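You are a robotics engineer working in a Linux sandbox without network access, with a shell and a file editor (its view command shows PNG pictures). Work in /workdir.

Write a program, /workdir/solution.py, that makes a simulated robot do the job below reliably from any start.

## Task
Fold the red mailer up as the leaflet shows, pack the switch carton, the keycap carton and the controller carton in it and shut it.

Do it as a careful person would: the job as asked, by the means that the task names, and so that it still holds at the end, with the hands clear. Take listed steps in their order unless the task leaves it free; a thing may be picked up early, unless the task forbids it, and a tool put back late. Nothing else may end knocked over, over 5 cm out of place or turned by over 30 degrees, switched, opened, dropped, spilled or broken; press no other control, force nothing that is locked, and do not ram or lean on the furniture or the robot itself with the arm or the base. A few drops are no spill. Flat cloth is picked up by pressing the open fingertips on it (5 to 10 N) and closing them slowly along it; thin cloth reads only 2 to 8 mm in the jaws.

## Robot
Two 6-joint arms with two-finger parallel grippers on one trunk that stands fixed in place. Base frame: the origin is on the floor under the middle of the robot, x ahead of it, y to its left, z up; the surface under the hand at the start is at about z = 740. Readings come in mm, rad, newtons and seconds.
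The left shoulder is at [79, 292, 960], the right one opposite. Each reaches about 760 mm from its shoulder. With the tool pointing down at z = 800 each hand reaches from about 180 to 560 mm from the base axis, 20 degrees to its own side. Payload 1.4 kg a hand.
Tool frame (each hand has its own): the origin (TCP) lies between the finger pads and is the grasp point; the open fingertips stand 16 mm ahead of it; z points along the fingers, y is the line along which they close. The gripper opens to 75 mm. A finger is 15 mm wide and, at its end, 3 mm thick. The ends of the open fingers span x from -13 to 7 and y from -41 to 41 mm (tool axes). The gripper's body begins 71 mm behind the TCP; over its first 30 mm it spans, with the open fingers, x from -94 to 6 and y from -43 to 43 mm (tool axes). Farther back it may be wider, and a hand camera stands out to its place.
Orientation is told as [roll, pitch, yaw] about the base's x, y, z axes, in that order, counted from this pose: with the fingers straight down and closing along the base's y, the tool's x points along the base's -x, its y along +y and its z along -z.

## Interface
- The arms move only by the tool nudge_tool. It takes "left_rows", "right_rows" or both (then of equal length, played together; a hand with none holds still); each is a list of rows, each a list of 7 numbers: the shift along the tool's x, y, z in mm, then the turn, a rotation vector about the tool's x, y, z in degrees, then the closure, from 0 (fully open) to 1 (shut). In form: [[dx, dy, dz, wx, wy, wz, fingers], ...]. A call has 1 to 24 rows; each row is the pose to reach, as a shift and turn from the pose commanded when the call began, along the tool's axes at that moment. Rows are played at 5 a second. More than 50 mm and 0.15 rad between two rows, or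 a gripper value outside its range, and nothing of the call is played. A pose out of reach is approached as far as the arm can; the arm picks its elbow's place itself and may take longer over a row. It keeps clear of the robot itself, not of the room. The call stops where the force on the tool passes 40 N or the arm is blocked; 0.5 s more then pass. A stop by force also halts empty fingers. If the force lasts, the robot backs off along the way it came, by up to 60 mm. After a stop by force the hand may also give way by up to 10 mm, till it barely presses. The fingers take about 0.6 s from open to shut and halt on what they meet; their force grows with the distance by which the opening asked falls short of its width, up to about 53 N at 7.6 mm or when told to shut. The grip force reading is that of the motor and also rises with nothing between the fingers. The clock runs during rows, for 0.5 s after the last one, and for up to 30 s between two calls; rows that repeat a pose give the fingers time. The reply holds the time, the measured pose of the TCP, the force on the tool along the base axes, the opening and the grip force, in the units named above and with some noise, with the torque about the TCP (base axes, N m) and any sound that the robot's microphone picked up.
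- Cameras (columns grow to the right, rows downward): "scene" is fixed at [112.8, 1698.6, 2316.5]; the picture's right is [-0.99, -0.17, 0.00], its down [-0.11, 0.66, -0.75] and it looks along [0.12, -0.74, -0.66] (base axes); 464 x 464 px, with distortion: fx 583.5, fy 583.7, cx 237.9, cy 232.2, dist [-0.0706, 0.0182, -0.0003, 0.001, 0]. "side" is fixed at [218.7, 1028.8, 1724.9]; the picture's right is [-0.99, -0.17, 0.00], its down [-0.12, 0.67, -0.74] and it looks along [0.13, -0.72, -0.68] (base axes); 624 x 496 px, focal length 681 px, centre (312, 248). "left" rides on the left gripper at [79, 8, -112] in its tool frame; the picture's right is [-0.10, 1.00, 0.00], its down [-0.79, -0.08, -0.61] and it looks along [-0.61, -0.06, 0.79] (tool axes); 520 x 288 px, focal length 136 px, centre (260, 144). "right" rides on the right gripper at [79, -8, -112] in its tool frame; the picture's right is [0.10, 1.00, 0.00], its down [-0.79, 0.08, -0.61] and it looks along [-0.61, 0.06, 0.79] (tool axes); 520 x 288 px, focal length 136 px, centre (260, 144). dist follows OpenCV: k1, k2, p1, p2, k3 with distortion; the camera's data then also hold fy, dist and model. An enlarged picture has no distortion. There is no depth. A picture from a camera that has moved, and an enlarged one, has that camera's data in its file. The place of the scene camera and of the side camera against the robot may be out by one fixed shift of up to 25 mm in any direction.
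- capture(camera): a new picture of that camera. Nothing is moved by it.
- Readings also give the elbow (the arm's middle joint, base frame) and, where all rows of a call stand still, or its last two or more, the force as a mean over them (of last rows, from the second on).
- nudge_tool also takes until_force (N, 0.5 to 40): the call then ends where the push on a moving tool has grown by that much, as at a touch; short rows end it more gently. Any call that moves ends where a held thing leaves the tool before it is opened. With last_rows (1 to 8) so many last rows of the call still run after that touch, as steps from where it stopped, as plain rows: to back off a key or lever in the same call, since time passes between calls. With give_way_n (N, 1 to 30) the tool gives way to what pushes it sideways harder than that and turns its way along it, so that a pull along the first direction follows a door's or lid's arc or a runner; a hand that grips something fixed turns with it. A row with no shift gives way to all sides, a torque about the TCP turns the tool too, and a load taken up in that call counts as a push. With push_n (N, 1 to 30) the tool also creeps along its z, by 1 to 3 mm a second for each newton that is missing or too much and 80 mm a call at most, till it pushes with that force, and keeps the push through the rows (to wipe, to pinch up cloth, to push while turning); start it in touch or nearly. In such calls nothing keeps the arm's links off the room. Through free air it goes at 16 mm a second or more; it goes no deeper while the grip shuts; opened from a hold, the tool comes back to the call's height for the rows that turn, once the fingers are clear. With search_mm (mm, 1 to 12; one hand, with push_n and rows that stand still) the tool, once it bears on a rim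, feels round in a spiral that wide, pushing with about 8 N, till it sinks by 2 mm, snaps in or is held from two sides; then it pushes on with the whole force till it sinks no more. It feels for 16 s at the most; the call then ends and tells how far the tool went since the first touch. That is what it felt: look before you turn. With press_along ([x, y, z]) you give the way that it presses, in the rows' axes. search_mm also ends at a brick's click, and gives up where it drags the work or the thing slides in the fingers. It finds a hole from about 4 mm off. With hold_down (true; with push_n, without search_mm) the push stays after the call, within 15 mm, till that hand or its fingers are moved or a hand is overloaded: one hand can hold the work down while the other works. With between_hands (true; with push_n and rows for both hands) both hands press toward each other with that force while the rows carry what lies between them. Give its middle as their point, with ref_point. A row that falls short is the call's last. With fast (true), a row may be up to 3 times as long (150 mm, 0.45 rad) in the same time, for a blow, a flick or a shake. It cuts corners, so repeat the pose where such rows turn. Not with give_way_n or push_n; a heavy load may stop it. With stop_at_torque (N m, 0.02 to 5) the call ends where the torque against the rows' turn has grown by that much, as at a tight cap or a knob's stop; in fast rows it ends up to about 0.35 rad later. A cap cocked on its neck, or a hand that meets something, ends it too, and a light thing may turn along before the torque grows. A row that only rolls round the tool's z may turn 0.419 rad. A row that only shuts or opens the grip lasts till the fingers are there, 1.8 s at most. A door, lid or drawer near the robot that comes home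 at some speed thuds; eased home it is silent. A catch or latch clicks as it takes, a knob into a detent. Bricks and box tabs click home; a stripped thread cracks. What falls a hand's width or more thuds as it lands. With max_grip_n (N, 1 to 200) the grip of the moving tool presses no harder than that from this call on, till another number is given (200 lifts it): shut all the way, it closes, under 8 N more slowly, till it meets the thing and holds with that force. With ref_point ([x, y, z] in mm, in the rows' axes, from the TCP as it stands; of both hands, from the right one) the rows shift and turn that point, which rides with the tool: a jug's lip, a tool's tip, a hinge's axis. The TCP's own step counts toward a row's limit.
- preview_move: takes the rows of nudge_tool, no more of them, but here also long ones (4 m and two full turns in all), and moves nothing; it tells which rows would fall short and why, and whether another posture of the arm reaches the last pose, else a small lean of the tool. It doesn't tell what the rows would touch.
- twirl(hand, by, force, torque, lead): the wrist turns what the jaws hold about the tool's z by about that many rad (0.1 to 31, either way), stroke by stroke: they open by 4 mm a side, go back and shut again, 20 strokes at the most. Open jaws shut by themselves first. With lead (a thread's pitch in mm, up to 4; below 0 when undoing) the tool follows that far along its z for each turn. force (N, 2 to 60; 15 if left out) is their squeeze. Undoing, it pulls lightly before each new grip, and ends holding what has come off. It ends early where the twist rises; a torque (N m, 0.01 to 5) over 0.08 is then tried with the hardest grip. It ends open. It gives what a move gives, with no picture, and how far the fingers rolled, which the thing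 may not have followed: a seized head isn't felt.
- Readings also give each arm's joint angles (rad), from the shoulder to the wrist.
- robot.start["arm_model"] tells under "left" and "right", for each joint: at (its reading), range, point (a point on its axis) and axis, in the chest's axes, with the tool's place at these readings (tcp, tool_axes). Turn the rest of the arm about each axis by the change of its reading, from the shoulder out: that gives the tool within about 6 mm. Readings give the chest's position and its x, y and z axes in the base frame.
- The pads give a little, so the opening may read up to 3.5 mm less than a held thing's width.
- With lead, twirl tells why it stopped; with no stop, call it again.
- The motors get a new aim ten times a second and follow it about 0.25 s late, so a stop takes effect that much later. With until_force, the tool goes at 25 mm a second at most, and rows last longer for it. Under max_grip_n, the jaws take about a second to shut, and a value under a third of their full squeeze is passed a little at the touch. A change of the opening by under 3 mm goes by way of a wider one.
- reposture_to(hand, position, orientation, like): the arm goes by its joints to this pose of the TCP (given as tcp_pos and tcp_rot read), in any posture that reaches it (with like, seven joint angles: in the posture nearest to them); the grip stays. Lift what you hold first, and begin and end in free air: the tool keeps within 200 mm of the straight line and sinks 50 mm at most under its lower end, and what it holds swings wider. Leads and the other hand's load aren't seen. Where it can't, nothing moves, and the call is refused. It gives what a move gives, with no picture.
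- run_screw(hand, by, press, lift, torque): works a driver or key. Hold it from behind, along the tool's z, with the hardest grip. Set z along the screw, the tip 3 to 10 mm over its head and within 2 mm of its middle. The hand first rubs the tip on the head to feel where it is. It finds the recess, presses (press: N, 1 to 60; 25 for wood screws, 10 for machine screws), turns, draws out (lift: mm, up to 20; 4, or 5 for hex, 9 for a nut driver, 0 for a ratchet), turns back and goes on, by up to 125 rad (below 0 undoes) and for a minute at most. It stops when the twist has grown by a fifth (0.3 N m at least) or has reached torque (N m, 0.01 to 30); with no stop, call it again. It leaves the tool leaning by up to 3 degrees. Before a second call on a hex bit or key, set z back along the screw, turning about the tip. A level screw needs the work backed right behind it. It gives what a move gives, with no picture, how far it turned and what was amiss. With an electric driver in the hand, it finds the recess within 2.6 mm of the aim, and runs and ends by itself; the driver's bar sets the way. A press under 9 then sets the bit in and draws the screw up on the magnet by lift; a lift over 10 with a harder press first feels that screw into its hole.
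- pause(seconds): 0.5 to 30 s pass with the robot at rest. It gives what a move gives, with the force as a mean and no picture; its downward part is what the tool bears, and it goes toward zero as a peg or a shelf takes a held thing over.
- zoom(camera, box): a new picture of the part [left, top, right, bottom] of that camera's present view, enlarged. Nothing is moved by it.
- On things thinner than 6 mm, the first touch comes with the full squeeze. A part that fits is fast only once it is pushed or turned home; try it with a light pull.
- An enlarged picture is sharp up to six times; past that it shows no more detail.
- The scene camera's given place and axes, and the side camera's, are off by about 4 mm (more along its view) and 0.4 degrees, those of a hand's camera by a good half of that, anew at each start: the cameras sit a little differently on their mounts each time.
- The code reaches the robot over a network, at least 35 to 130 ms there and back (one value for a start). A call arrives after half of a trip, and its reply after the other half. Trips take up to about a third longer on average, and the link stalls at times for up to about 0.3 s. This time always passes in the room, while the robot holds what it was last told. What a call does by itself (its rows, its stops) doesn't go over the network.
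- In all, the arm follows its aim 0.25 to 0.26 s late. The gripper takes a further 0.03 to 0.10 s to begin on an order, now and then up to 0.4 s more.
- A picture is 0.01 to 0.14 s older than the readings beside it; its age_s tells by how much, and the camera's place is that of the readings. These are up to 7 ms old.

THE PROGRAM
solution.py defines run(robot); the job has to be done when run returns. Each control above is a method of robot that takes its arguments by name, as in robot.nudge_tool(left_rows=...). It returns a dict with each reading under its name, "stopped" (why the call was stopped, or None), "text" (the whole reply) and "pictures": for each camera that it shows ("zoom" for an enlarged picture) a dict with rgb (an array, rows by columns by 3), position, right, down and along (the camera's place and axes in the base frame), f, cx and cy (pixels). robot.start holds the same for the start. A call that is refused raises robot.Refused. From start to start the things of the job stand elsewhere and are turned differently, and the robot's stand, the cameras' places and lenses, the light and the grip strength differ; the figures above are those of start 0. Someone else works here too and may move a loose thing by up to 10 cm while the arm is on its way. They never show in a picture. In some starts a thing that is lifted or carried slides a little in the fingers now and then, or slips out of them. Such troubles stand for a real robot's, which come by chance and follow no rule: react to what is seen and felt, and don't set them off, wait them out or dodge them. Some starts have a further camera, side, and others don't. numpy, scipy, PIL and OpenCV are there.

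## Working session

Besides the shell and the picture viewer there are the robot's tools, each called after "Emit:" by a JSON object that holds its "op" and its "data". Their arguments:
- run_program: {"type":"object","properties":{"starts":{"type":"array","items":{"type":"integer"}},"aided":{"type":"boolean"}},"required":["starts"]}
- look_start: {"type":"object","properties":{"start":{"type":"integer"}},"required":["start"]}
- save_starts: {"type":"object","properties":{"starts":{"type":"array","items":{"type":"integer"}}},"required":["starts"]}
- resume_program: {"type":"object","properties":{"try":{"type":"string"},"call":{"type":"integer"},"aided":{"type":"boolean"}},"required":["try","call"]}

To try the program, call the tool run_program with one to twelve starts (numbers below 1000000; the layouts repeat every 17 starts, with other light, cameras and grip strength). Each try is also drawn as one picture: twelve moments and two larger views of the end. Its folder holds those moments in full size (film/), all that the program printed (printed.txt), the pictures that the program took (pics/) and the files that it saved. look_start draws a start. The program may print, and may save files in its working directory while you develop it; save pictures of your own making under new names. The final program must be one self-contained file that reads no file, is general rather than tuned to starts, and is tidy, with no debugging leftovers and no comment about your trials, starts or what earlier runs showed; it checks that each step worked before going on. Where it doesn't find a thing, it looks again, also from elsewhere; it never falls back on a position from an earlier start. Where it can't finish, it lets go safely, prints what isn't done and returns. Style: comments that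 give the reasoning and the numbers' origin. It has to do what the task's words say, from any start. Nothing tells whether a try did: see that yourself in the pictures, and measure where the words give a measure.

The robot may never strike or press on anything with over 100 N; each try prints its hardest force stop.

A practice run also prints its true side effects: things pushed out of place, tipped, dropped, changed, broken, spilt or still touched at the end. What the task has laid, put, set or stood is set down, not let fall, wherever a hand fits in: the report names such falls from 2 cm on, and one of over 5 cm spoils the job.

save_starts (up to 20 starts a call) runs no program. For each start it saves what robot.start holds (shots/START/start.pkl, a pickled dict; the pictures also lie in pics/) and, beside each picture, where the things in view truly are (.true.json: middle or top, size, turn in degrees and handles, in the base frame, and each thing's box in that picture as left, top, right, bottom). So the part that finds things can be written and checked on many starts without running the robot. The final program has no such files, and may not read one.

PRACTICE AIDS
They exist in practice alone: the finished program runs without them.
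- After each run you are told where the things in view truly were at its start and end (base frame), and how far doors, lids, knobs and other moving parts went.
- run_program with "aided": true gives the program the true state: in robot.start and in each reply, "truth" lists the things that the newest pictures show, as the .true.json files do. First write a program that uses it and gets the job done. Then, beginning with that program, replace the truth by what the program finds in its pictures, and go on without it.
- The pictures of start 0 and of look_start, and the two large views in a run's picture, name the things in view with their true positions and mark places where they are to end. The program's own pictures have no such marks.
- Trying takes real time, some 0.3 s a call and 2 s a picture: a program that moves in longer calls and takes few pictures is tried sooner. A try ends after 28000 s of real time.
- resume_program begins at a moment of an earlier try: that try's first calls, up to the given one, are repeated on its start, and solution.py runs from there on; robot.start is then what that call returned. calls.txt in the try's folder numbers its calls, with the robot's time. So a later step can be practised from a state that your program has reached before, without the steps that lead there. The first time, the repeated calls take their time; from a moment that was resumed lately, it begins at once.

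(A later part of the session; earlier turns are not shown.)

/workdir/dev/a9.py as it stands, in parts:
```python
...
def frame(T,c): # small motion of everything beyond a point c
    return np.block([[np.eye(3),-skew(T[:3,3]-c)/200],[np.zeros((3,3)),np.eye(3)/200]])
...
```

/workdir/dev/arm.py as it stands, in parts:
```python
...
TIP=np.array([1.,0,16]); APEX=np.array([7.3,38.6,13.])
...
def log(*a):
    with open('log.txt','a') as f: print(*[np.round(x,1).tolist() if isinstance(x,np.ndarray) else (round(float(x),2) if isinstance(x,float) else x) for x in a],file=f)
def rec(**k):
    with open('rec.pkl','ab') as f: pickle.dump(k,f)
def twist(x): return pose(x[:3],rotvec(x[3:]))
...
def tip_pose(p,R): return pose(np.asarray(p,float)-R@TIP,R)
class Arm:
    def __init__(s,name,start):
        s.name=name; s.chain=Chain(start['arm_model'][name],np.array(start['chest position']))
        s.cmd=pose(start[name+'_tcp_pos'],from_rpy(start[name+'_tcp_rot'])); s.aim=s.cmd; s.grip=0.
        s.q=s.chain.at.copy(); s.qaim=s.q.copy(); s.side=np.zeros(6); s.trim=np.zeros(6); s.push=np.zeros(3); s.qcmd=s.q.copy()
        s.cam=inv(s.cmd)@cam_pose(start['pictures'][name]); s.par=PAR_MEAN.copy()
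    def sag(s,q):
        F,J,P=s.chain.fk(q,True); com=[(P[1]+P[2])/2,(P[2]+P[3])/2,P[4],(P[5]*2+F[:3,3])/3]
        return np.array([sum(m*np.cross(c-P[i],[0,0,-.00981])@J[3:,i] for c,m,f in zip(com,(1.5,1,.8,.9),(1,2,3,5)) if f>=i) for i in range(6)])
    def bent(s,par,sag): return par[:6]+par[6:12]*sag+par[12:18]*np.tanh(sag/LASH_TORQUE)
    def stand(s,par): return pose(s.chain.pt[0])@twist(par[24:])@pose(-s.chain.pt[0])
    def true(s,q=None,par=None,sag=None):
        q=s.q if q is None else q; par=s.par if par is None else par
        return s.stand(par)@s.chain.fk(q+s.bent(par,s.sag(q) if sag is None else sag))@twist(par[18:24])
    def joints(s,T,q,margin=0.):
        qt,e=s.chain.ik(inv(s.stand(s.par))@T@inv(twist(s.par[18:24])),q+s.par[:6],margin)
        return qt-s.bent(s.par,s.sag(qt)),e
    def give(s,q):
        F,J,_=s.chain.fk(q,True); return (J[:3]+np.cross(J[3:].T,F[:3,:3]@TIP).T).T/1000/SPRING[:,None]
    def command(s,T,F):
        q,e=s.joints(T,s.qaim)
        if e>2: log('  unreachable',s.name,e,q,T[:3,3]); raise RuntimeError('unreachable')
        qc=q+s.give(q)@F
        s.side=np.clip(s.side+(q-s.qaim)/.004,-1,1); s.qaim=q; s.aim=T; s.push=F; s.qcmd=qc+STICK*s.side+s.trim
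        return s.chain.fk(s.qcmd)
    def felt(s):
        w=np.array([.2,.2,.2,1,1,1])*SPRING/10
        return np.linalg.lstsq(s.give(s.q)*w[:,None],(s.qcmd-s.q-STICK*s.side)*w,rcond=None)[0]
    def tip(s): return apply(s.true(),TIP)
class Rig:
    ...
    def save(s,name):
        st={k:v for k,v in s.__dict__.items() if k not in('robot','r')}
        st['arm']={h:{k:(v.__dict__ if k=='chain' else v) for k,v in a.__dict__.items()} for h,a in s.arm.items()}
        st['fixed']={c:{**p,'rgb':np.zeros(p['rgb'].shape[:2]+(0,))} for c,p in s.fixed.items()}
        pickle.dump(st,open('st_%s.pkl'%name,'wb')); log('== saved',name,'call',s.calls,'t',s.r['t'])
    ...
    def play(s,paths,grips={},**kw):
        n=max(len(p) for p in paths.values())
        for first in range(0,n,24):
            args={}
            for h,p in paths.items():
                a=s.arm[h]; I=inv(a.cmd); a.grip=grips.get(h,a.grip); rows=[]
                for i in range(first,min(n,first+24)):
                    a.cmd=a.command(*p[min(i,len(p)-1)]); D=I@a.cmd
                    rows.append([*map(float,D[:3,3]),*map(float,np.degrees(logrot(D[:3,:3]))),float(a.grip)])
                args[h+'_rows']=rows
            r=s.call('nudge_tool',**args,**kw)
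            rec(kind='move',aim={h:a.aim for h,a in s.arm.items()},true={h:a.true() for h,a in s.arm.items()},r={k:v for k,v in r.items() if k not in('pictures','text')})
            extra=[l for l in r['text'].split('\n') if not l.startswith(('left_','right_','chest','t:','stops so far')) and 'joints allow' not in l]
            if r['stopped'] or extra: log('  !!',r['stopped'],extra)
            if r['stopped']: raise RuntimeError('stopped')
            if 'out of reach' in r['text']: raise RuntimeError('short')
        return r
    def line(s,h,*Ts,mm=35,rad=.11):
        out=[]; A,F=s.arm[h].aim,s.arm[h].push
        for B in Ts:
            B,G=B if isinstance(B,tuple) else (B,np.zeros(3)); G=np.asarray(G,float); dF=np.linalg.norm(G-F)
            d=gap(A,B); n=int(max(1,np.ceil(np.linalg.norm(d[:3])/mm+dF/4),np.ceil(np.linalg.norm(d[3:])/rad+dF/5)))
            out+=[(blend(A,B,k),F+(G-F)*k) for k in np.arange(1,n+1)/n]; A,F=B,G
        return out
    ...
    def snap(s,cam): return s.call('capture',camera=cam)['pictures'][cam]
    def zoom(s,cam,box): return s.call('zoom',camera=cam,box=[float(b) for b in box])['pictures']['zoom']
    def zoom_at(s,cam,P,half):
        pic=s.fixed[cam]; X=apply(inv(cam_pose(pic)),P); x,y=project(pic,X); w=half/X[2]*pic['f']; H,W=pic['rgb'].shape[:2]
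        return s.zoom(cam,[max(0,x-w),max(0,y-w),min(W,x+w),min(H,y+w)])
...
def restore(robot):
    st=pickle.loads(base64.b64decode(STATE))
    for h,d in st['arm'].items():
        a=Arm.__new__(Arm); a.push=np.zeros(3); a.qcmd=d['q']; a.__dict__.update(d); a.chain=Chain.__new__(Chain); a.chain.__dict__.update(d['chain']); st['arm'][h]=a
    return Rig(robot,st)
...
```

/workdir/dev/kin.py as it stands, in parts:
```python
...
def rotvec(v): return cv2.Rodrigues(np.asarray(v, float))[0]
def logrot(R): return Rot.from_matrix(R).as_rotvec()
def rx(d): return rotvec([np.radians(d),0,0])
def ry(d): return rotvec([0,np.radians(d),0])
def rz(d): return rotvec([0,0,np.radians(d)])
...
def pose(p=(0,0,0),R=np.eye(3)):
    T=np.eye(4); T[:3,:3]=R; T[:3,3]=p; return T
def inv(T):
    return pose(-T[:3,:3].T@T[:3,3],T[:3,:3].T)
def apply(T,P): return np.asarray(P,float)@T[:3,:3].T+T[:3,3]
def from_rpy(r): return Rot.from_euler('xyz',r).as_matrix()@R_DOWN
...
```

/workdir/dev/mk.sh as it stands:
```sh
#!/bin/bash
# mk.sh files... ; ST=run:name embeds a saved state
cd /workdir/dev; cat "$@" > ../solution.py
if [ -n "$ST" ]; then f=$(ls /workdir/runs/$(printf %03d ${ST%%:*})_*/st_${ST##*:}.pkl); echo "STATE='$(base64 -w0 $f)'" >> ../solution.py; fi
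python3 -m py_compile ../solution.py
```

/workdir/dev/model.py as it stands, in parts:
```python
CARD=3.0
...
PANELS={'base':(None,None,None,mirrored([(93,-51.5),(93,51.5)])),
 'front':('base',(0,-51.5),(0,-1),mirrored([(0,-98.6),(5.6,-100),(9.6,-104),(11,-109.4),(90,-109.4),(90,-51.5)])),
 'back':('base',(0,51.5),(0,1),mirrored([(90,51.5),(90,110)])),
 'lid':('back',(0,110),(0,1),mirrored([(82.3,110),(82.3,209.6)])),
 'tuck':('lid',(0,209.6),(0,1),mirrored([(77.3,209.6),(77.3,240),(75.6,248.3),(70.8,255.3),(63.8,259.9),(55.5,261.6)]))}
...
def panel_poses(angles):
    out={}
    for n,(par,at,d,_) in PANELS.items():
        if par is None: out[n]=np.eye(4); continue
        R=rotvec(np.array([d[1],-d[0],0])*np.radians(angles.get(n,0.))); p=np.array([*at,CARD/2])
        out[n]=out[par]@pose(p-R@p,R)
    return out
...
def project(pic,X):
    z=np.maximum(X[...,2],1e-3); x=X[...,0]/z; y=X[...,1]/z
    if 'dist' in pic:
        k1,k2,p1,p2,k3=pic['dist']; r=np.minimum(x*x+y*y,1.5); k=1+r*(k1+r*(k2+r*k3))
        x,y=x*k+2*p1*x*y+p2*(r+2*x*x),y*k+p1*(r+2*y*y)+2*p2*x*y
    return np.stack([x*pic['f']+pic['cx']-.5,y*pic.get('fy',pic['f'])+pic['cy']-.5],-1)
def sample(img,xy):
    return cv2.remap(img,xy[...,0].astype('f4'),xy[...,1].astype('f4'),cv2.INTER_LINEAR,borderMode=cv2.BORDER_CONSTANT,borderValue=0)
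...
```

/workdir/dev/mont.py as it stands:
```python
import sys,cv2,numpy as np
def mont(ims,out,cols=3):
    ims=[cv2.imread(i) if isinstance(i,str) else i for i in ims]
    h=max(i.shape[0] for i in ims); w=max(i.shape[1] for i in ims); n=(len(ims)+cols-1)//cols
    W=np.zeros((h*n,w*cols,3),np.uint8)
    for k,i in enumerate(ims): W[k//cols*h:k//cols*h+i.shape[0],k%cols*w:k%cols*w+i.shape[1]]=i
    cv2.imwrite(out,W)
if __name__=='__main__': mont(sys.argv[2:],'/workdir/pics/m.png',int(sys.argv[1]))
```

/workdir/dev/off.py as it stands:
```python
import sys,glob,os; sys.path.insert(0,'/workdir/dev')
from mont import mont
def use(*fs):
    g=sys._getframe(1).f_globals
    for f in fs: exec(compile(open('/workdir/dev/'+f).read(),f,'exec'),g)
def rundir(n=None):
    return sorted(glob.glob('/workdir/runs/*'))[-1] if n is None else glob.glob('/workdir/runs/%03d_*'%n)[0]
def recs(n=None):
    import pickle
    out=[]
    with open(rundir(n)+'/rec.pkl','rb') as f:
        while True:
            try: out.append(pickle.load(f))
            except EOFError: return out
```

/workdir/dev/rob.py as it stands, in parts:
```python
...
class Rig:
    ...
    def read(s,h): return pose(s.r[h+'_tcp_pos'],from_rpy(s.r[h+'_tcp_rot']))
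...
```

View /workdir/pics/m.png

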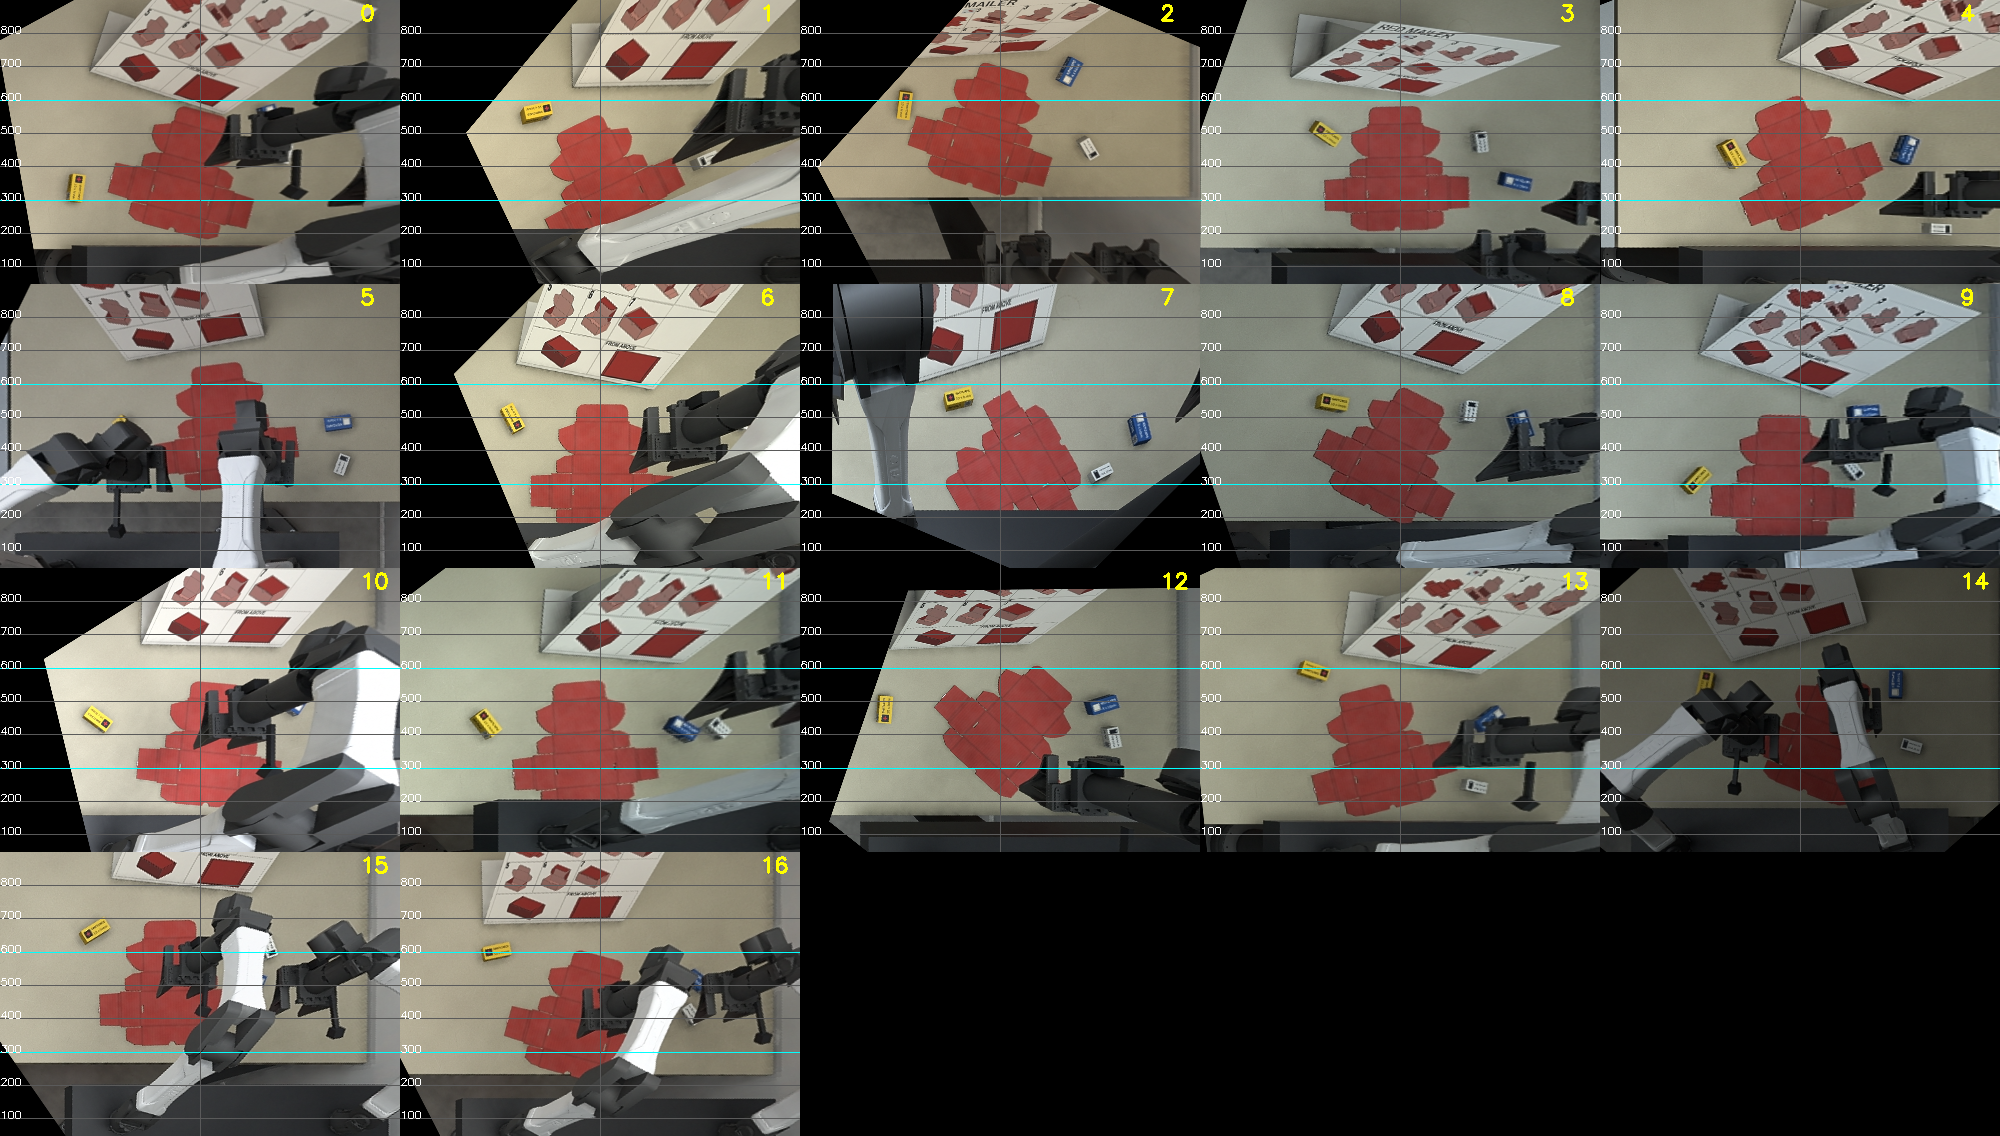

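```bash
cd /workdir/dev; cat > fit.py <<'EOF'
def rim_points(step=4.):
    out=[]
    for k,(par,at,d,poly) in enumerate(PANELS.values()):
        pl=np.array(poly,float)
        for a,b in zip(pl,np.roll(pl,-1,0)):
            L=np.linalg.norm(b-a); t=(b-a)/L; n=int(L/step)
            out+=[[k,*(a+t*L*(i+.5)/n),t[1],-t[0]] for i in range(n)]
    out=np.array(out); z=np.zeros((len(out),1))
    return out[:,0].astype(int),np.c_[out[:,1:3],z],np.c_[out[:,3:],z]
RIM_K,RIM_P,RIM_N=rim_points()
NAMES=list(PANELS)
def carried(name):
    """Panels that a crease moves."""
    return [name]+[m for n,p in PANELS.items() if p[0]==name for m in carried(n)]
MOVED={n:np.isin(RIM_K,[NAMES.index(m) for m in carried(n)]) for n in NAMES}
def facing(T):
    """Panel pose in a camera, shifted to the face that the camera sees."""
    return T@pose([0,0,CARD*(inv(T)[2,3]>CARD/2)])
def draw(pic,T,angles):
    mask=np.zeros(pic['rgb'].shape[:2],'u1')
    for n,P in panel_poses(angles).items():
        X=apply(facing(T@P),np.c_[PANELS[n][3],np.zeros(len(PANELS[n][3]))])
        if X[:,2].min()>10: cv2.fillPoly(mask,[np.round(project(pic,X)*16).astype('i4')],1,shift=4)
    return cv2.morphologyEx(mask,cv2.MORPH_CLOSE,np.ones((3,3),'u1'))
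def colours(pic):
    """Per pixel: is it card, is it plainly something else (lit and not red)."""
    if 'card' not in pic:
        R,G,B=cv2.GaussianBlur(pic['rgb'].astype('f4'),(0,0),.6).transpose(2,0,1)
        pic['card']=(R-G>.38*R)&(R-G>10)&(B>.6*G)&(B<1.6*G+5)
        pic['green']=np.median(G[pic['card']]) if pic['card'].any() else 40
        pic['other']=(R-G<.25*R)&(G>1.15*pic['green'])
    return pic['card'],pic['other']
def edge_offsets(pic,T,angles,reach):
    """Silhouette points of the model (camera frame), their picture normals and how far off the seen edge lies."""
    card,other=colours(pic); H,W=card.shape
    F=np.array([facing(T@P) for P in panel_poses(angles).values()])[RIM_K]
    turn=lambda V:np.einsum('nij,nj->ni',F[:,:3,:3],V)
    X=turn(RIM_P)+F[:,:3,3]; xy=project(pic,X)
    t=project(pic,X+turn(np.cross(RIM_N,[0,0,1])))-xy; out=project(pic,X+turn(RIM_N))-xy
    n=np.c_[t[:,1],-t[:,0]]; n/=np.linalg.norm(n,axis=1)[:,None]+1e-9; n*=np.sign((n*out).sum(1))[:,None]
    m=sample(draw(pic,T,angles),xy[:,None]+np.array([-4,-2,2,3.5,5,7])[None,:,None]*n[:,None])
    I=np.nonzero((X[:,2]>20)&(xy>3).all(1)&(xy<[W-4,H-4]).all(1)&m[:,:2].all(1)&~m[:,2:].any(1))[0]
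    if len(I)<10: return I[:0],X[:0],n[:0],np.zeros(0),len(I)
    s=np.arange(-reach-6,reach+8.1,.5); L=xy[I,None]+s[None,:,None]*n[I,None]
    rgb=pic['rgb'].astype('f4'); a=sample(rgb[...,0]-rgb[...,1],L); c=sample(card.astype('f4'),L)>.5; o=sample(other.astype('f4'),L)>.5
    k=np.arange(12,len(s)-16); drop=a[:,k-2]+a[:,k-1]-a[:,k+1]-a[:,k+2]
    good=c[:,k-5]&~c[:,k+5]&(o[:,k+8]|o[:,k+15])
    score=np.where(good,drop,0)*(1-.5*np.abs(s[k])/reach); j=score.argmax(1); r=np.arange(len(j))
    jj=np.clip(j[:,None]+np.arange(-3,4),0,len(k)-1); w=np.maximum(drop[r[:,None],jj]-.3*drop[r,j][:,None],0)
    d=(w*s[k][jj]).sum(1)/(w.sum(1)+1e-9); ok=score[r,j]>5
    return I[ok],X[I[ok]],n[I[ok]],d[ok],len(I)
def fit_box(shots,B,angles,free={},reach=(14,10,6,4,3,2,2),cam_sigma=(.7,.003)):
    """shots: (picture, camera pose). free: crease -> how far (degrees) it may be off."""
    angles={**{n:0. for n in free},**angles}; names=list(free); m=3+len(names); cams=[C for _,C in shots]
    sigma=np.r_[50,50,.5,np.radians([free[n] for n in names]),np.tile(np.repeat(cam_sigma,3),len(shots))]; total=np.zeros(len(sigma))
    for w in reach:
        Js=[];ds=[];seen=0; P=panel_poses(angles)
        for i,((pic,_),C) in enumerate(zip(shots,cams)):
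            T=inv(C)@B; I,X,n,d,cnt=edge_offsets(pic,T,angles,w); seen+=cnt
            g=np.c_[n*pic['f']/X[:,2:],-(n*X[:,:2]).sum(1)*pic['f']/X[:,2]**2]
            about=lambda A,ax:(np.cross(A[:3,:3]@ax,X-A[:3,3])*g).sum(1)
            J=np.zeros((len(d),len(sigma))); J[:,:2]=g@T[:3,:2]; J[:,2]=about(T,[0,0,1])
            for j,name in enumerate(names):
                _,at,o,_=PANELS[name]; J[:,3+j]=about(T@P[name]@pose([*at,CARD/2]),[o[1],-o[0],0])*MOVED[name][I]
            J[:,m+6*i:m+6*i+6]=-np.c_[g,np.cross(X,g)]; Js.append(J);ds.append(d)
        J=np.vstack(Js); d=np.concatenate(ds)
        if len(d)<20: return B,angles,dict(n=0,share=0,res=9,sd=sigma[:m])
        x=np.zeros(len(sigma))
        for sg in(w,w/2,w/4,max(.3,w/6)):
            wt=1/(1+((d-J@x)/sg)**2)/(.5*w)**2; A=J.T@(J*wt[:,None])+np.diag(sigma**-2); x=np.linalg.solve(A,J.T@(wt*d)-total/sigma**2)
        total+=x; B=B@pose([*x[:2],0],rotvec([0,0,x[2]]))
        for name,dx in zip(names,x[3:]): angles[name]+=np.degrees(dx)
        cams=[C@twist(x[m+6*i:m+6*i+6]) for i,C in enumerate(cams)]
    e=np.abs(d-J@x); sd=np.sqrt(np.diag(np.linalg.inv(A)))[:m]*np.r_[1,1,[57.3]*(m-2)]
    return B,angles,dict(n=int((e<1).sum()),share=(e<1).sum()/seen,res=float(np.median(e)),sd=sd,cams=cams)
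def overlay(pic,C,B,angles,k=2):
    im=cv2.resize(pic['rgb'][...,::-1],None,fx=k,fy=k,interpolation=cv2.INTER_CUBIC)
    for n,P in panel_poses(angles).items():
        X=apply(facing(inv(C)@B@P),np.c_[PANELS[n][3],np.zeros(len(PANELS[n][3]))])
        if X[:,2].min()>10: cv2.polylines(im,[np.round(((project(pic,X)+.5)*k-.5)*16).astype('i4')],True,(0,255,255),1,cv2.LINE_AA,4)
    return im
EOF
cat > x.py <<'EOF'
R0=np.array([[0,-1,0],[-1,0,0],[0,0,-1.]])
SIDE={'right':1,'left':-1}; OTHER={'right':'left','left':'right'}
def held(lean=0,pitch=0,yaw=0):
    """Right hand's attitude in the box frame. lean: top outward, pitch: top toward the robot, yaw: fin inward."""
    return ry(lean)@rx(pitch)@rz(yaw)@R0
def W(g,h,p,R,F=(0,0,0),pt=TIP):
    M=np.diag([SIDE[h],1,1.]); Y=np.diag([1,SIDE[h],1.]); R=g.B[:3,:3]@M@R@Y
    return pose(apply(g.B,M@np.array(p,float))-R@Y@np.array(pt,float),R),g.B[:3,:3]@M@np.array(F,float)
def loc(g,h): return apply(inv(g.B),g.arm[h].tip())*[SIDE[h],1,1]
def felt(g,h): return g.B[:3,:3].T@g.arm[h].felt()*[SIDE[h],1,1]
def st(g,h,*a): log(*a,loc(g,h),'F',felt(g,h),g.angles())
def go(g,h,*ws,**k): return g.go(h,*[W(g,h,*w) for w in ws],**k)
def both(g,h,a,b,**k):
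    P={h:[W(g,h,*w) for w in a],OTHER[h]:[W(g,OTHER[h],*w) for w in b]}
    return g.both(P['left'],P['right'],**k)
def press(p,R,N=22): return [(np.add(p,[0,0,25]),R),(np.add(p,[0,0,5]),R),(p,R,(0,0,-N))]
def look(g,h,free={},tag=''):
    a=g.arm[h]; pic=g.snap(h); C=a.true()@a.cam
    rec(kind='look',pic=dict(pic),C=C,B=g.B,fold=dict(g.fold),truth=dict(g.truth),fresh=g.fresh)
    g.B,g.fold,q=fit_box([(pic,C)],g.B,g.fold,free)
    log('look',tag,g.B[:2,3],np.degrees(logrot(g.B[:3,:3]))[2],{n:round(g.fold[n]) for n in free},q['n'],q['share'],q['res'],'T:',g.angles())
    if q['n']: cv2.imwrite('look%03d.png'%g.calls,overlay(pic,q['cams'][0],g.B,g.fold))
def peek(g,p=(0,0,40),half=170,cam='side'): g.zoom_at(cam,g.at(*p),half)
def on_panel(g,name,p,**ang): return apply(panel_poses({**g.fold,**ang})[name],p)
EOF
cat > e13.py <<'EOF'
def run(robot):
    g=restore(robot); g.fold={}
    R=held(0,15); hold=held(30); c=(5,0,15.5)
    both(g,'right',[((88,222,40),R,(0,0,0),c),((86,222,6),R,(0,0,0),c),((85,222,0),R,(0,0,-1),c)],press((20,35,3),hold))
    peek(g,(0,120,40),200)
    N=4
    go(g,'right',((80,222,0),R,(-2,0,-1),c),((80,222,0),R,(-N,0,-1),c)); st(g,'right','edge')
    def P(a):
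        lid=min(a*.4,8); p=on_panel(g,'tuck',(80,222,0),back=a-lid*.65,lid=lid); t=np.radians(a); T=min(1.2,a/12)
        return (p,R,(-N,-T*np.sin(t),T*np.cos(t)),c)
    for seg in((2,4,7,10),(14,18,22),(28,34,40),(47,54,61,68,75)):
        go(g,'right',*[P(a) for a in seg]); st(g,'right',seg[-1])
    peek(g,(0,100,80),200)
    p=P(75)[0]; go(g,'right',(p+[25,0,0],R)); st(g,'right','off')
    peek(g,(0,100,80),200); g.save('back1')
EOF
cat > v.sh <<'EOF'
#!/bin/bash
# v.sh [cols] [n last pictures] [pattern] : log and montage of the last run
cd /workdir; d=$(ls -d runs/* | tail -1); cat $d/log.txt; tail -1 $d/calls.txt; tail -3 $d/printed.txt; python3 dev/mont.py ${1:-2} $(ls $d/${3:-pics/*zoom.png} | tail -${2:-2})
EOF
ST=9:cal ./mk.sh kin.py model.py arm.py fit.py x.py e13.py
```

```text
(no output)
```

Emit:
{"op": "resume_program", "data": {"try": "009_start3", "call": 33, "aided": true}}

```text
start 3: the program ran to its end; ended at 60 s after 10 calls; force stops 0; side effects: spares box is still touched; picture: runs/022_start3/film.png
truly, at the start (base frame, mm): red mailer middle [313.0, 25.0, 741.0], turned -89.0 degrees; switch carton middle [493.0, 246.0, 749.0], turned -125.0 degrees; red mailer inside top [317.0, 25.0, 743.0], turned -89.0 degrees; keycap carton middle [352.0, -318.0, 748.0], turned -103.0 degrees; controller carton middle [471.0, -212.0, 748.0], turned -173.0 degrees; red mailer right inner wall middle [317.0, -161.0, 741.0], turned to -0.0 degrees (shut 90.0, open 0.0); red mailer right wall top middle [316.0, -130.0, 741.0], turned to -0.0 degrees (shut 90.0, open 0.0); red mailer right outer wall middle [316.0, -97.0, 741.0], turned to -0.0 degrees (shut 90.0, open 0.0); red mailer right back ear middle [394.0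, -85.0, 741.0], turned to 0.0 degrees (shut 90.0, open 0.0); red mailer right front ear middle [236.0, -89.0, 741.0], turned to -0.0 degrees (shut 90.0, open 0.0); red mailer left front ear middle [231.0, 135.0, 741.0], turned to -0.0 degrees (shut 90.0, open 0.0); red mailer front wall middle [232.0, 23.0, 741.0], turned to 0.0 degrees (shut 90.0, open 0.0); red mailer right lid wing middle [475.0, -74.0, 741.0], turned to 0.0 degrees (shut 90.0, open 0.0); red mailer left outer wall middle [309.0, 147.0, 741.0], turned to -0.0 degrees (shut 90.0, open 0.0); red mailer left wall top middle [309.0, 180.0, 741.0], turned to -0.0 degrees (shut 90.0, open 0.0); red mailer left inner wall middle [308.0, 211.0, 741.0], turned to -0.0 degrees (shut 90.0, open 0.0)
truly, at the end (base frame, mm): red mailer middle [313.0, 25.0, 741.0], turned -88.0 degrees; switch carton middle [493.0, 246.0, 749.0], turned -125.0 degrees; red mailer inside top [317.0, 25.0, 743.0], turned -88.0 degrees; keycap carton middle [352.0, -318.0, 748.0], turned -103.0 degrees; controller carton middle [471.0, -212.0, 748.0], turned -173.0 degrees; red mailer back wall middle [393.0, 27.0, 742.0], turned to 0.7 degrees (shut 90.0, open 0.0); red mailer left back ear middle [389.0, 140.0, 742.0], turned to 0.1 degrees (shut 90.0, open 0.0); red mailer left outer wall middle [309.0, 147.0, 742.0], turned to 0.1 degrees (shut 90.0, open 0.0); red mailer front wall middle [233.0, 23.0, 742.0], turned to 0.0 degrees (shut 90.0, open 0.0); red mailer left wall top middle [308.0, 180.0, 742.0], turned to -0.0 degrees (shut 90.0, open 0.0); red mailer lid middle [472.0, 30.0, 742.0], turned to -1.0 degrees (shut 90.0, open 0.0); red mailer left front ear middle [231.0, 135.0, 742.0], turned to 0.0 degrees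 (shut 90.0, open 0.0); red mailer left lid wing middle [470.0, 133.0, 742.0], turned to -0.0 degrees (shut 90.0, open 0.0); red mailer right back ear middle [395.0, -85.0, 742.0], turned to 0.0 degrees (shut 90.0, open 0.0); red mailer right outer wall middle [316.0, -97.0, 742.0], turned to 0.1 degrees (shut 90.0, open 0.0); red mailer left inner wall middle [308.0, 211.0, 742.0], turned to -0.0 degrees (shut 90.0, open 0.0)
truly, parts that move: red mailer right inner wall turns from 90 (shut) to 0 (open) degrees: -0 at the start, -0 to -0 on the way, -0 at the end; red mailer right wall top turns from 90 (shut) to 0 (open) degrees: -0 at the start, -0 to -0 on the way, -0 at the end; red mailer right outer wall turns from 90 (shut) to 0 (open) degrees: -0 at the start, -0 to 0.1 on the way, 0.1 at the end; red mailer right back ear turns from 90 (shut) to 0 (open) degrees: 0 at the start, 0 to 0 on the way, 0 at the end; red mailer right front ear turns from 90 (shut) to 0 (open) degrees: -0 at the start, -0 to -0 on the way, -0 at the end; red mailer left front ear turns from 90 (shut) to 0 (open) degrees: -0 at the start, -0 to -0 on the way, 0 at the end; red mailer front wall turns from 90 (shut) to 0 (open) degrees: 0 at the start, 0 to 0 on the way, 0 at the end; red mailer right lid wing turns from 90 (shut) to 0 (open) degrees: 0 at the start, 0 to 0 on the way, -0 at the end
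solution.py:273: RuntimeWarning: invalid value encountered in divide
  L=np.linalg.norm(b-a); t=(b-a)/L; n=int(L/step)
```

```bash
cd /workdir; dev/v.sh 3 3
```

```text
edge [76.5, 224.5, 1.3] F [-3.5, 0.3, -1.2]  | 313 25 741 y-88 t0
10 [75.8, 223.4, 26.9] F [-3.6, 0.1, 1.6] back=5 lid=3 | 313 25 741 y-88 t0
22 [53.4, 210.5, 70.1] F [-0.6, -0.3, 0.6] back=0 lid=-1 | 313 25 741 y-88 t0
40 [51.6, 184.1, 114.9] F [0.0, -0.5, 0.7] back=0 lid=-1 | 313 25 741 y-88 t0
75 [52.9, 97.1, 169.0] F [0.2, -0.2, 0.4] back=0 lid=-1 | 313 25 741 y-88 t0
off [103.9, 96.2, 164.3] F [0.3, 0.0, 0.5] back=0 lid=-1 | 313 25 741 y-88 t0
== saved back1 call 43 t 59.3
43 59.5 s zoom
solution.py:273: RuntimeWarning: invalid value encountered in divide
  L=np.linalg.norm(b-a); t=(b-a)/L; n=int(L/step)
```

View /workdir/pics/m.png

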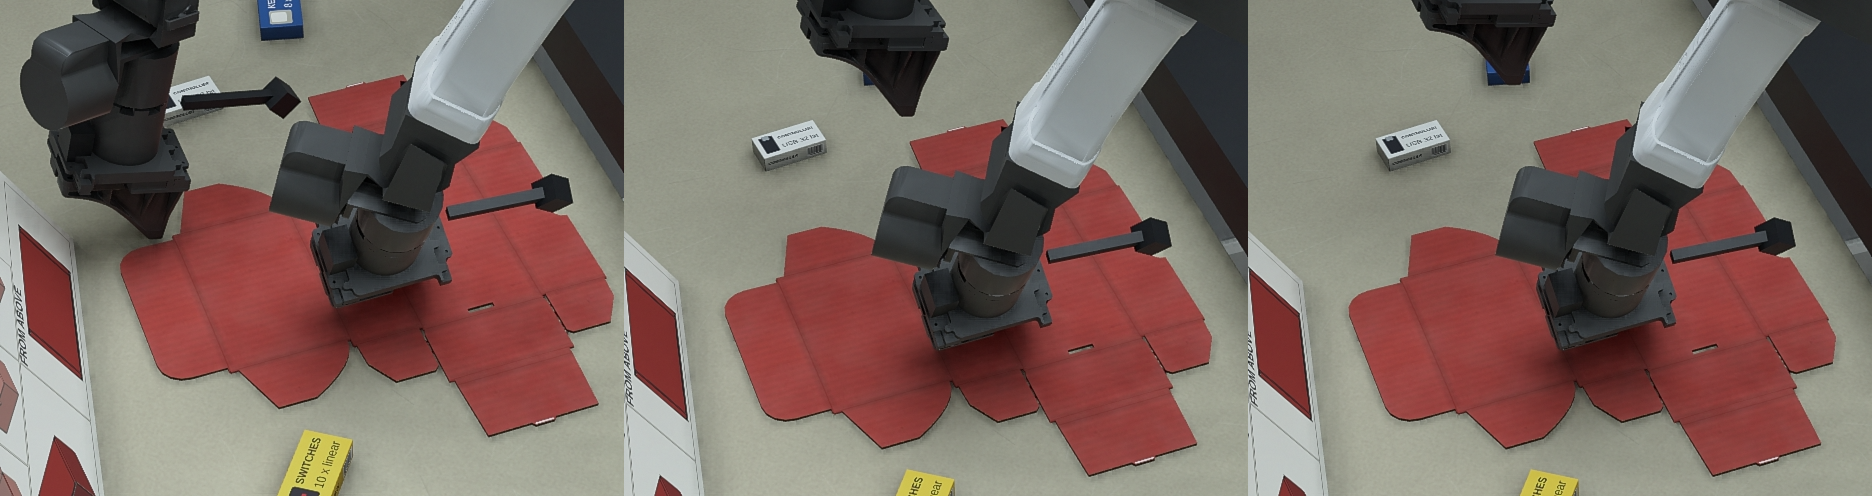

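```bash
cd /workdir/dev; sed -i 's/L=np.linalg.norm(b-a); t=(b-a)\/L; n=int(L\/step)/L=np.linalg.norm(b-a); t=(b-a)\/(L+1e-9); n=int(L\/step)/' fit.py
cat > e13.py <<'EOF'
def run(robot):
    g=restore(robot); g.fold={}
    hold=held(30); c=(5,0,15.5)
    for N,lean,pitch in((4,0,15),(6.5,5,5)):
        R=held(lean,pitch)
        both(g,'right',[((88,222,40),R,(0,0,0),c),((86,222,6),R,(0,0,0),c),((85,222,0),R,(0,0,-1),c)],press((20,15,3),hold,25))
        peek(g,(0,120,40),200)
        go(g,'right',((80,222,0),R,(-2,0,-1),c),((80,222,0),R,(-N,0,-1),c)); st(g,'right','edge')
        def P(a):
            lid=min(a*.4,8); p=on_panel(g,'tuck',(80,222,0),back=a-lid*.65,lid=lid); t=np.radians(a); T=min(1.2,a/12)
            return (p,R,(-N,-T*np.sin(t),T*np.cos(t)),c)
        for seg in((2,4,7,10),(13,),(16,),(19,),(22,),(28,34,40),(47,54,61,68,75)):
            go(g,'right',*[P(a) for a in seg]); st(g,'right',seg[-1])
            if loc(g,'right')[0]<68: break
        else:
            peek(g,(0,100,80),200)
            p=P(75)[0]; go(g,'right',(p+[25,0,0],R)); st(g,'right','off')
            peek(g,(0,100,80),200); g.save('back1'); return
EOF
ST=9:cal ./mk.sh kin.py model.py arm.py fit.py x.py e13.py
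```

```text
(no output)
```

Emit:
{"op": "resume_program", "data": {"try": "009_start3", "call": 33, "aided": true}}

```text
start 3: the program crashed; ended at 57 s after 8 calls; force stops 0; side effects: spares box is still touched; picture: runs/023_start3/film.png
truly, at the start (base frame, mm): red mailer middle [313.0, 25.0, 741.0], turned -89.0 degrees; switch carton middle [493.0, 246.0, 749.0], turned -125.0 degrees; red mailer inside top [317.0, 25.0, 743.0], turned -89.0 degrees; keycap carton middle [352.0, -318.0, 748.0], turned -103.0 degrees; controller carton middle [471.0, -212.0, 748.0], turned -173.0 degrees; red mailer right inner wall middle [317.0, -161.0, 741.0], turned to -0.0 degrees (shut 90.0, open 0.0); red mailer right wall top middle [316.0, -130.0, 741.0], turned to -0.0 degrees (shut 90.0, open 0.0); red mailer right outer wall middle [316.0, -97.0, 741.0], turned to -0.0 degrees (shut 90.0, open 0.0); red mailer right back ear middle [394.0, -85.0, 741.0], turned to 0.0 degrees (shut 90.0, open 0.0); red mailer right front ear middle [236.0, -89.0, 741.0], turned to -0.0 degrees (shut 90.0, open 0.0); red mailer left front ear middle [231.0, 135.0, 741.0], turned to -0.0 degrees (shut 90.0, open 0.0); red mailer front wall middle [232.0, 23.0, 741.0], turned to 0.0 degrees (shut 90.0, open 0.0); red mailer right lid wing middle [475.0, -74.0, 741.0], turned to 0.0 degrees (shut 90.0, open 0.0); red mailer left outer wall middle [309.0, 147.0, 741.0], turned to -0.0 degrees (shut 90.0, open 0.0); red mailer left wall top middle [309.0, 180.0, 741.0], turned to -0.0 degrees (shut 90.0, open 0.0); red mailer left inner wall middle [308.0, 211.0, 741.0], turned to -0.0 degrees (shut 90.0, open 0.0)
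truly, at the end (base frame, mm): red mailer middle [313.0, 25.0, 741.0], turned -88.0 degrees; switch carton middle [493.0, 246.0, 749.0], turned -125.0 degrees; red mailer inside top [317.0, 25.0, 743.0], turned -88.0 degrees; keycap carton middle [352.0, -318.0, 748.0], turned -103.0 degrees; controller carton middle [471.0, -212.0, 748.0], turned -173.0 degrees; red mailer back wall middle [393.0, 27.0, 742.0], turned to 0.2 degrees (shut 90.0, open 0.0); red mailer left outer wall middle [309.0, 147.0, 741.0], turned to 0.0 degrees (shut 90.0, open 0.0); red mailer front wall middle [232.0, 23.0, 742.0], turned to 0.0 degrees (shut 90.0, open 0.0); red mailer right lid wing middle [475.0, -74.0, 742.0], turned to -0.0 degrees (shut 90.0, open 0.0); red mailer tuck flap middle [547.0, 31.0, 744.0], turned to 0.2 degrees (shut 90.0, open 0.0); red mailer left back ear middle [389.0, 140.0, 742.0], turned to 0.1 degrees (shut 90.0, open 0.0); red mailer lid middle [472.0, 29.0, 742.0], turned to 0.7 degrees (shut 90.0, open 0.0); red mailer left front ear middle [231.0, 135.0, 742.0], turned to 0.0 degrees (shut 90.0, open 0.0); red mailer left wall top middle [308.0, 180.0, 742.0], turned to -0.0 degrees (shut 90.0, open 0.0); red mailer left inner wall middle [308.0, 211.0, 742.0], turned to -0.0 degrees (shut 90.0, open 0.0); red mailer right outer wall middle [316.0, -97.0, 741.0], turned to 0.0 degrees (shut 90.0, open 0.0)
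truly, parts that move: red mailer right inner wall turns from 90 (shut) to 0 (open) degrees: -0 at the start, -0 to -0 on the way, -0 at the end; red mailer right wall top turns from 90 (shut) to 0 (open) degrees: -0 at the start, -0 to -0 on the way, -0 at the end; red mailer right outer wall turns from 90 (shut) to 0 (open) degrees: -0 at the start, -0 to -0 on the way, 0 at the end; red mailer right back ear turns from 90 (shut) to 0 (open) degrees: 0 at the start, 0 to 0 on the way, 0 at the end; red mailer right front ear turns from 90 (shut) to 0 (open) degrees: -0 at the start, -0 to -0 on the way, -0 at the end; red mailer left front ear turns from 90 (shut) to 0 (open) degrees: -0 at the start, -0 to -0 on the way, 0 at the end; red mailer front wall turns from 90 (shut) to 0 (open) degrees: 0 at the start, 0 to 0 on the way, 0 at the end; red mailer right lid wing turns from 90 (shut) to 0 (open) degrees: 0 at the start, 0 to 0 on the way, -0 at the end
Traceback (most recent call last):
  File "solution.py", line 378, in run
    both(g,'right',[((88,222,40),R,(0,0,0),c),((86,222,6),R,(0,0,0),c),((85,222,0),R,(0,0,-1),c)],press((20,15,3),hold,25))
    ~~~~^^^^^^^^^^^^^^^^^^^^^^^^^^^^^^^^^^^^^^^^^^^^^^^^^^^^^^^^^^^^^^^^^^^^^^^^^^^^^^^^^^^^^^^^^^^^^^^^^^^^^^^^^^^^^^^^^^^
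  File "solution.py", line 363, in both
    return g.both(P['left'],P['right'],**k)
           ~~~~~~^^^^^^^^^^^^^^^^^^^^^^^^^^
  File "solution.py", line 213, in both
    return s.play({'left':s.line('left',*L,mm=mm),'right':s.line('right',*R,mm=mm)},grips)
           ~~~~~~^^^^^^^^^^^^^^^^^^^^^^^^^^^^^^^^^^^^^^^^^^^^^^^^^^^^^^^^^^^^^^^^^^^^^^^^^
  File "solution.py", line 193, in play
    a.cmd=a.command(*p[min(i,len(p)-1)]); D=I@a.cmd
          ~~~~~~~~~^^^^^^^^^^^^^^^^^^^^^
  File "solution.py", line 155, in command
    if e>2: log('  unreachable',s.name,e,q,T[:3,3]); raise RuntimeError('unreachable')
                                                     ^^^^^^^^^^^^^^^^^^^^^^^^^^^^^^^^^
RuntimeError: unreachable
```

```bash
cd /workdir; dev/v.sh 3 3
```

```text
edge [75.8, 224.7, 3.2] F [-3.7, 0.7, -1.9]  | 313 25 741 y-89 t0
10 [75.9, 222.3, 29.1] F [-3.3, -0.3, 1.3] back=6 lid=3 | 313 25 741 y-88 t0
13 [76.0, 221.1, 36.4] F [-3.2, -0.5, 2.0] back=7 lid=5 | 313 25 741 y-88 t0
16 [75.9, 219.0, 42.8] F [-3.4, -0.7, 2.6] back=9 lid=6 | 313 25 741 y-88 t0
19 [75.9, 216.1, 53.8] F [-3.3, -0.9, 2.1] back=11 lid=8 | 313 25 741 y-88 t0
22 [60.9, 211.7, 68.3] F [-1.4, -0.5, 0.9] lid=0 | 313 25 741 y-88 t0
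  unreachable right 13.53 [0.4, 1.3, 0.4, 1.3, 1.6, 0.4] [538.7, -56.4, 804.0]
41 57.3 s nudge_tool
    if e>2: log('  unreachable',s.name,e,q,T[:3,3]); raise RuntimeError('unreachable')
                                                     ^^^^^^^^^^^^^^^^^^^^^^^^^^^^^^^^^
RuntimeError: unreachable
```

```bash
cd /workdir/dev; sed -i 's/for N,lean,pitch in((4,0,15),(6.5,5,5)):/for N,lean,pitch in((6.5,3,18),):/' e13.py
ST=9:cal ./mk.sh kin.py model.py arm.py fit.py x.py e13.py
```

```text
(no output)
```

Emit:
{"op": "resume_program", "data": {"try": "009_start3", "call": 33, "aided": true}}

```text
start 3: the program crashed; ended at 53 s after 3 calls; force stops 1, the hardest at 40 N; side effects: spares box is still touched; spares box flap is still touched; picture: runs/024_start3/film.png
truly, at the start (base frame, mm): red mailer middle [313.0, 25.0, 741.0], turned -89.0 degrees; switch carton middle [493.0, 246.0, 749.0], turned -125.0 degrees; red mailer inside top [317.0, 25.0, 743.0], turned -89.0 degrees; keycap carton middle [352.0, -318.0, 748.0], turned -103.0 degrees; controller carton middle [471.0, -212.0, 748.0], turned -173.0 degrees; red mailer right inner wall middle [317.0, -161.0, 741.0], turned to -0.0 degrees (shut 90.0, open 0.0); red mailer right wall top middle [316.0, -130.0, 741.0], turned to -0.0 degrees (shut 90.0, open 0.0); red mailer right outer wall middle [316.0, -97.0, 741.0], turned to -0.0 degrees (shut 90.0, open 0.0); red mailer right back ear middle [394.0, -85.0, 741.0], turned to 0.0 degrees (shut 90.0, open 0.0); red mailer right front ear middle [236.0, -89.0, 741.0], turned to -0.0 degrees (shut 90.0, open 0.0); red mailer left front ear middle [231.0, 135.0, 741.0], turned to -0.0 degrees (shut 90.0, open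 0.0); red mailer front wall middle [232.0, 23.0, 741.0], turned to 0.0 degrees (shut 90.0, open 0.0); red mailer right lid wing middle [475.0, -74.0, 741.0], turned to 0.0 degrees (shut 90.0, open 0.0); red mailer left outer wall middle [309.0, 147.0, 741.0], turned to -0.0 degrees (shut 90.0, open 0.0); red mailer left wall top middle [309.0, 180.0, 741.0], turned to -0.0 degrees (shut 90.0, open 0.0); red mailer left inner wall middle [308.0, 211.0, 741.0], turned to -0.0 degrees (shut 90.0, open 0.0)
truly, at the end (base frame, mm): red mailer middle [313.0, 25.0, 742.0], turned -88.0 degrees; switch carton middle [493.0, 246.0, 749.0], turned -125.0 degrees; red mailer inside top [317.0, 25.0, 743.0], turned -88.0 degrees; keycap carton middle [352.0, -318.0, 748.0], turned -103.0 degrees; controller carton middle [471.0, -212.0, 748.0], turned -173.0 degrees; red mailer right lid wing middle [477.0, -72.0, 742.0], turned to 0.0 degrees (shut 90.0, open 0.0); red mailer back wall middle [394.0, 28.0, 742.0], turned to 0.1 degrees (shut 90.0, open 0.0); red mailer tuck flap middle [548.0, 34.0, 742.0], turned to 0.1 degrees (shut 90.0, open 0.0); red mailer left outer wall middle [309.0, 148.0, 742.0], turned to 0.3 degrees (shut 90.0, open 0.0); red mailer front wall middle [233.0, 22.0, 742.0], turned to 0.0 degrees (shut 90.0, open 0.0); red mailer lid middle [473.0, 31.0, 742.0], turned to -0.2 degrees (shut 90.0, open 0.0); red mailer left back ear middle [388.0, 140.0, 742.0], turned to 0.0 degrees (shut 90.0, open 0.0); red mailer left front ear middle [230.0, 135.0, 742.0], turned to 0.0 degrees (shut 90.0, open 0.0); red mailer left wall top middle [308.0, 180.0, 742.0], turned to -0.0 degrees (shut 90.0, open 0.0); red mailer right back ear middle [396.0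, -84.0, 742.0], turned to 0.0 degrees (shut 90.0, open 0.0); red mailer right outer wall middle [318.0, -97.0, 742.0], turned to 0.1 degrees (shut 90.0, open 0.0)
truly, parts that move: red mailer right inner wall turns from 90 (shut) to 0 (open) degrees: -0 at the start, -0 to -0 on the way, -0 at the end; red mailer right wall top turns from 90 (shut) to 0 (open) degrees: -0 at the start, -0 to -0 on the way, -0 at the end; red mailer right outer wall turns from 90 (shut) to 0 (open) degrees: -0 at the start, -0 to 0.1 on the way, 0.1 at the end; red mailer right back ear turns from 90 (shut) to 0 (open) degrees: 0 at the start, 0 to 0 on the way, 0 at the end; red mailer right front ear turns from 90 (shut) to 0 (open) degrees: -0 at the start, -0 to -0 on the way, -0 at the end; red mailer left front ear turns from 90 (shut) to 0 (open) degrees: -0 at the start, -0 to -0 on the way, 0 at the end; red mailer front wall turns from 90 (shut) to 0 (open) degrees: 0 at the start, 0 to 0 on the way, 0 at the end; red mailer right lid wing turns from 90 (shut) to 0 (open) degrees: 0 at the start, 0 to 0 on the way, 0 at the end
Traceback (most recent call last):
  File "solution.py", line 380, in run
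    go(g,'right',((80,222,0),R,(-2,0,-1),c),((80,222,0),R,(-N,0,-1),c)); st(g,'right','edge')
    ~~^^^^^^^^^^^^^^^^^^^^^^^^^^^^^^^^^^^^^^^^^^^^^^^^^^^^^^^^^^^^^^^^^
  File "solution.py", line 360, in go
    def go(g,h,*ws,**k): return g.go(h,*[W(g,h,*w) for w in ws],**k)
                                ~~~~^^^^^^^^^^^^^^^^^^^^^^^^^^^^^^^^
  File "solution.py", line 211, in go
    return s.play({h:s.line(h,*Ts,mm=mm)},{} if grip is None else {h:grip},**kw)
           ~~~~~~^^^^^^^^^^^^^^^^^^^^^^^^^^^^^^^^^^^^^^^^^^^^^^^^^^^^^^^^^^^^^^^
  File "solution.py", line 200, in play
    if r['stopped']: raise RuntimeError('stopped')
                     ^^^^^^^^^^^^^^^^^^^^^^^^^^^^^
RuntimeError: stopped
```

```bash
cd /workdir; dev/v.sh 3 3
```

```text
  !! stopped in row 3 (left hand): the force on the tool passed its limit at 40 N (the readings are from after the stop); the commanded pose is now the measured one ['stopped in row 3 (left hand): the force on the tool passed its limit at 40 N (the readings are from after the stop); the commanded pose is now the measured one']
36 52.8 s nudge_tool
    if r['stopped']: raise RuntimeError('stopped')
                     ^^^^^^^^^^^^^^^^^^^^^^^^^^^^^
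RuntimeError: stopped
```

```bash
cd /workdir/dev; python3 - <<'EOF'
from off import *
import numpy as np
for n in (19,22,23,24):
    print(n,[np.round(r['r']['left_force']).astype(int).tolist() for r in recs(n) if r['kind']=='move'][:8])
r=[r for r in recs(24) if r['kind']=='move']
for x in r: print(np.round(x['true']['left'][:3,3]-x['aim']['left'][:3,3],1),np.round(x['true']['right'][:3,3]-x['aim']['right'][:3,3],1),x['r']['right_force'])
EOF
```

```text
19 [[-1, 2, 26], [-1, 2, 25], [-1, 2, 25], [0, 1, 25], [-1, 2, 24], [-1, 1, 25], [-2, 1, 25], [0, 0, 24]]
22 [[-3, 4, 25], [0, 1, 24], [-1, 2, 24], [-2, 3, 25], [-1, 2, 25], [-1, 3, 26], [0, 2, 24]]
23 [[-2, 3, 29], [-2, 2, 28], [-1, 3, 29], [-1, 2, 28], [-1, 3, 28], [-1, 2, 29], [-1, 2, 28]]
24 [[-2, 4, 29], [0, 0, 0]]
[-5.2  6.2 -3.7] [-3.4 -1.1  1.5] [-0.6, -0.8, 4.4]
[-3.3 -0.3  3.5] [-2.6  3.8  2.3] [-0.5, 0.6, 0.0]
```

```bash
cd /workdir/dev; python3 - <<'EOF'
s=open('arm.py').read()
s=s.replace("if r['stopped']: raise RuntimeError('stopped')\n","if r['stopped']: s.resync(); raise Stop(r['stopped'])\n")
s=s.replace("raise RuntimeError('short')","raise Stop('short')").replace("raise RuntimeError('unreachable')","raise Stop('unreachable')")
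s=s.replace("class Arm:","class Stop(Exception): pass\nclass Arm:")
s=s.replace("    def line(s,h","""    def resync(s):
        for h,a in s.arm.items():
            a.cmd=pose(s.r[h+'_tcp_pos'],from_rpy(s.r[h+'_tcp_rot'])); a.qaim=a.q.copy(); a.qcmd=a.q.copy(); a.aim=a.true(); a.push=np.zeros(3); a.side=np.zeros(6)
    def line(s,h""")
open('arm.py','w').write(s)
EOF
cat > tail.py <<'EOF'
_run=run
def run(robot):
    import traceback
    try: _run(robot)
    except Exception as e: log('EXC',repr(e)[:200],[f.lineno for f in traceback.extract_tb(e.__traceback__)])
EOF
sed -i 's/cat "$@" >/cat "$@" tail.py >/' mk.sh
cat > m.sh <<'EOF'
#!/bin/bash
# m.sh run:state experiment
ST=$1 /workdir/dev/mk.sh kin.py model.py arm.py fit.py x.py $2
EOF
chmod +x m.sh; sed -i 's/((6.5,3,18),)/((6,3,18),)/; s/hold,25)/hold,19)/' e13.py; ./m.sh 9:cal e13.py
```

```text
(no output)
```

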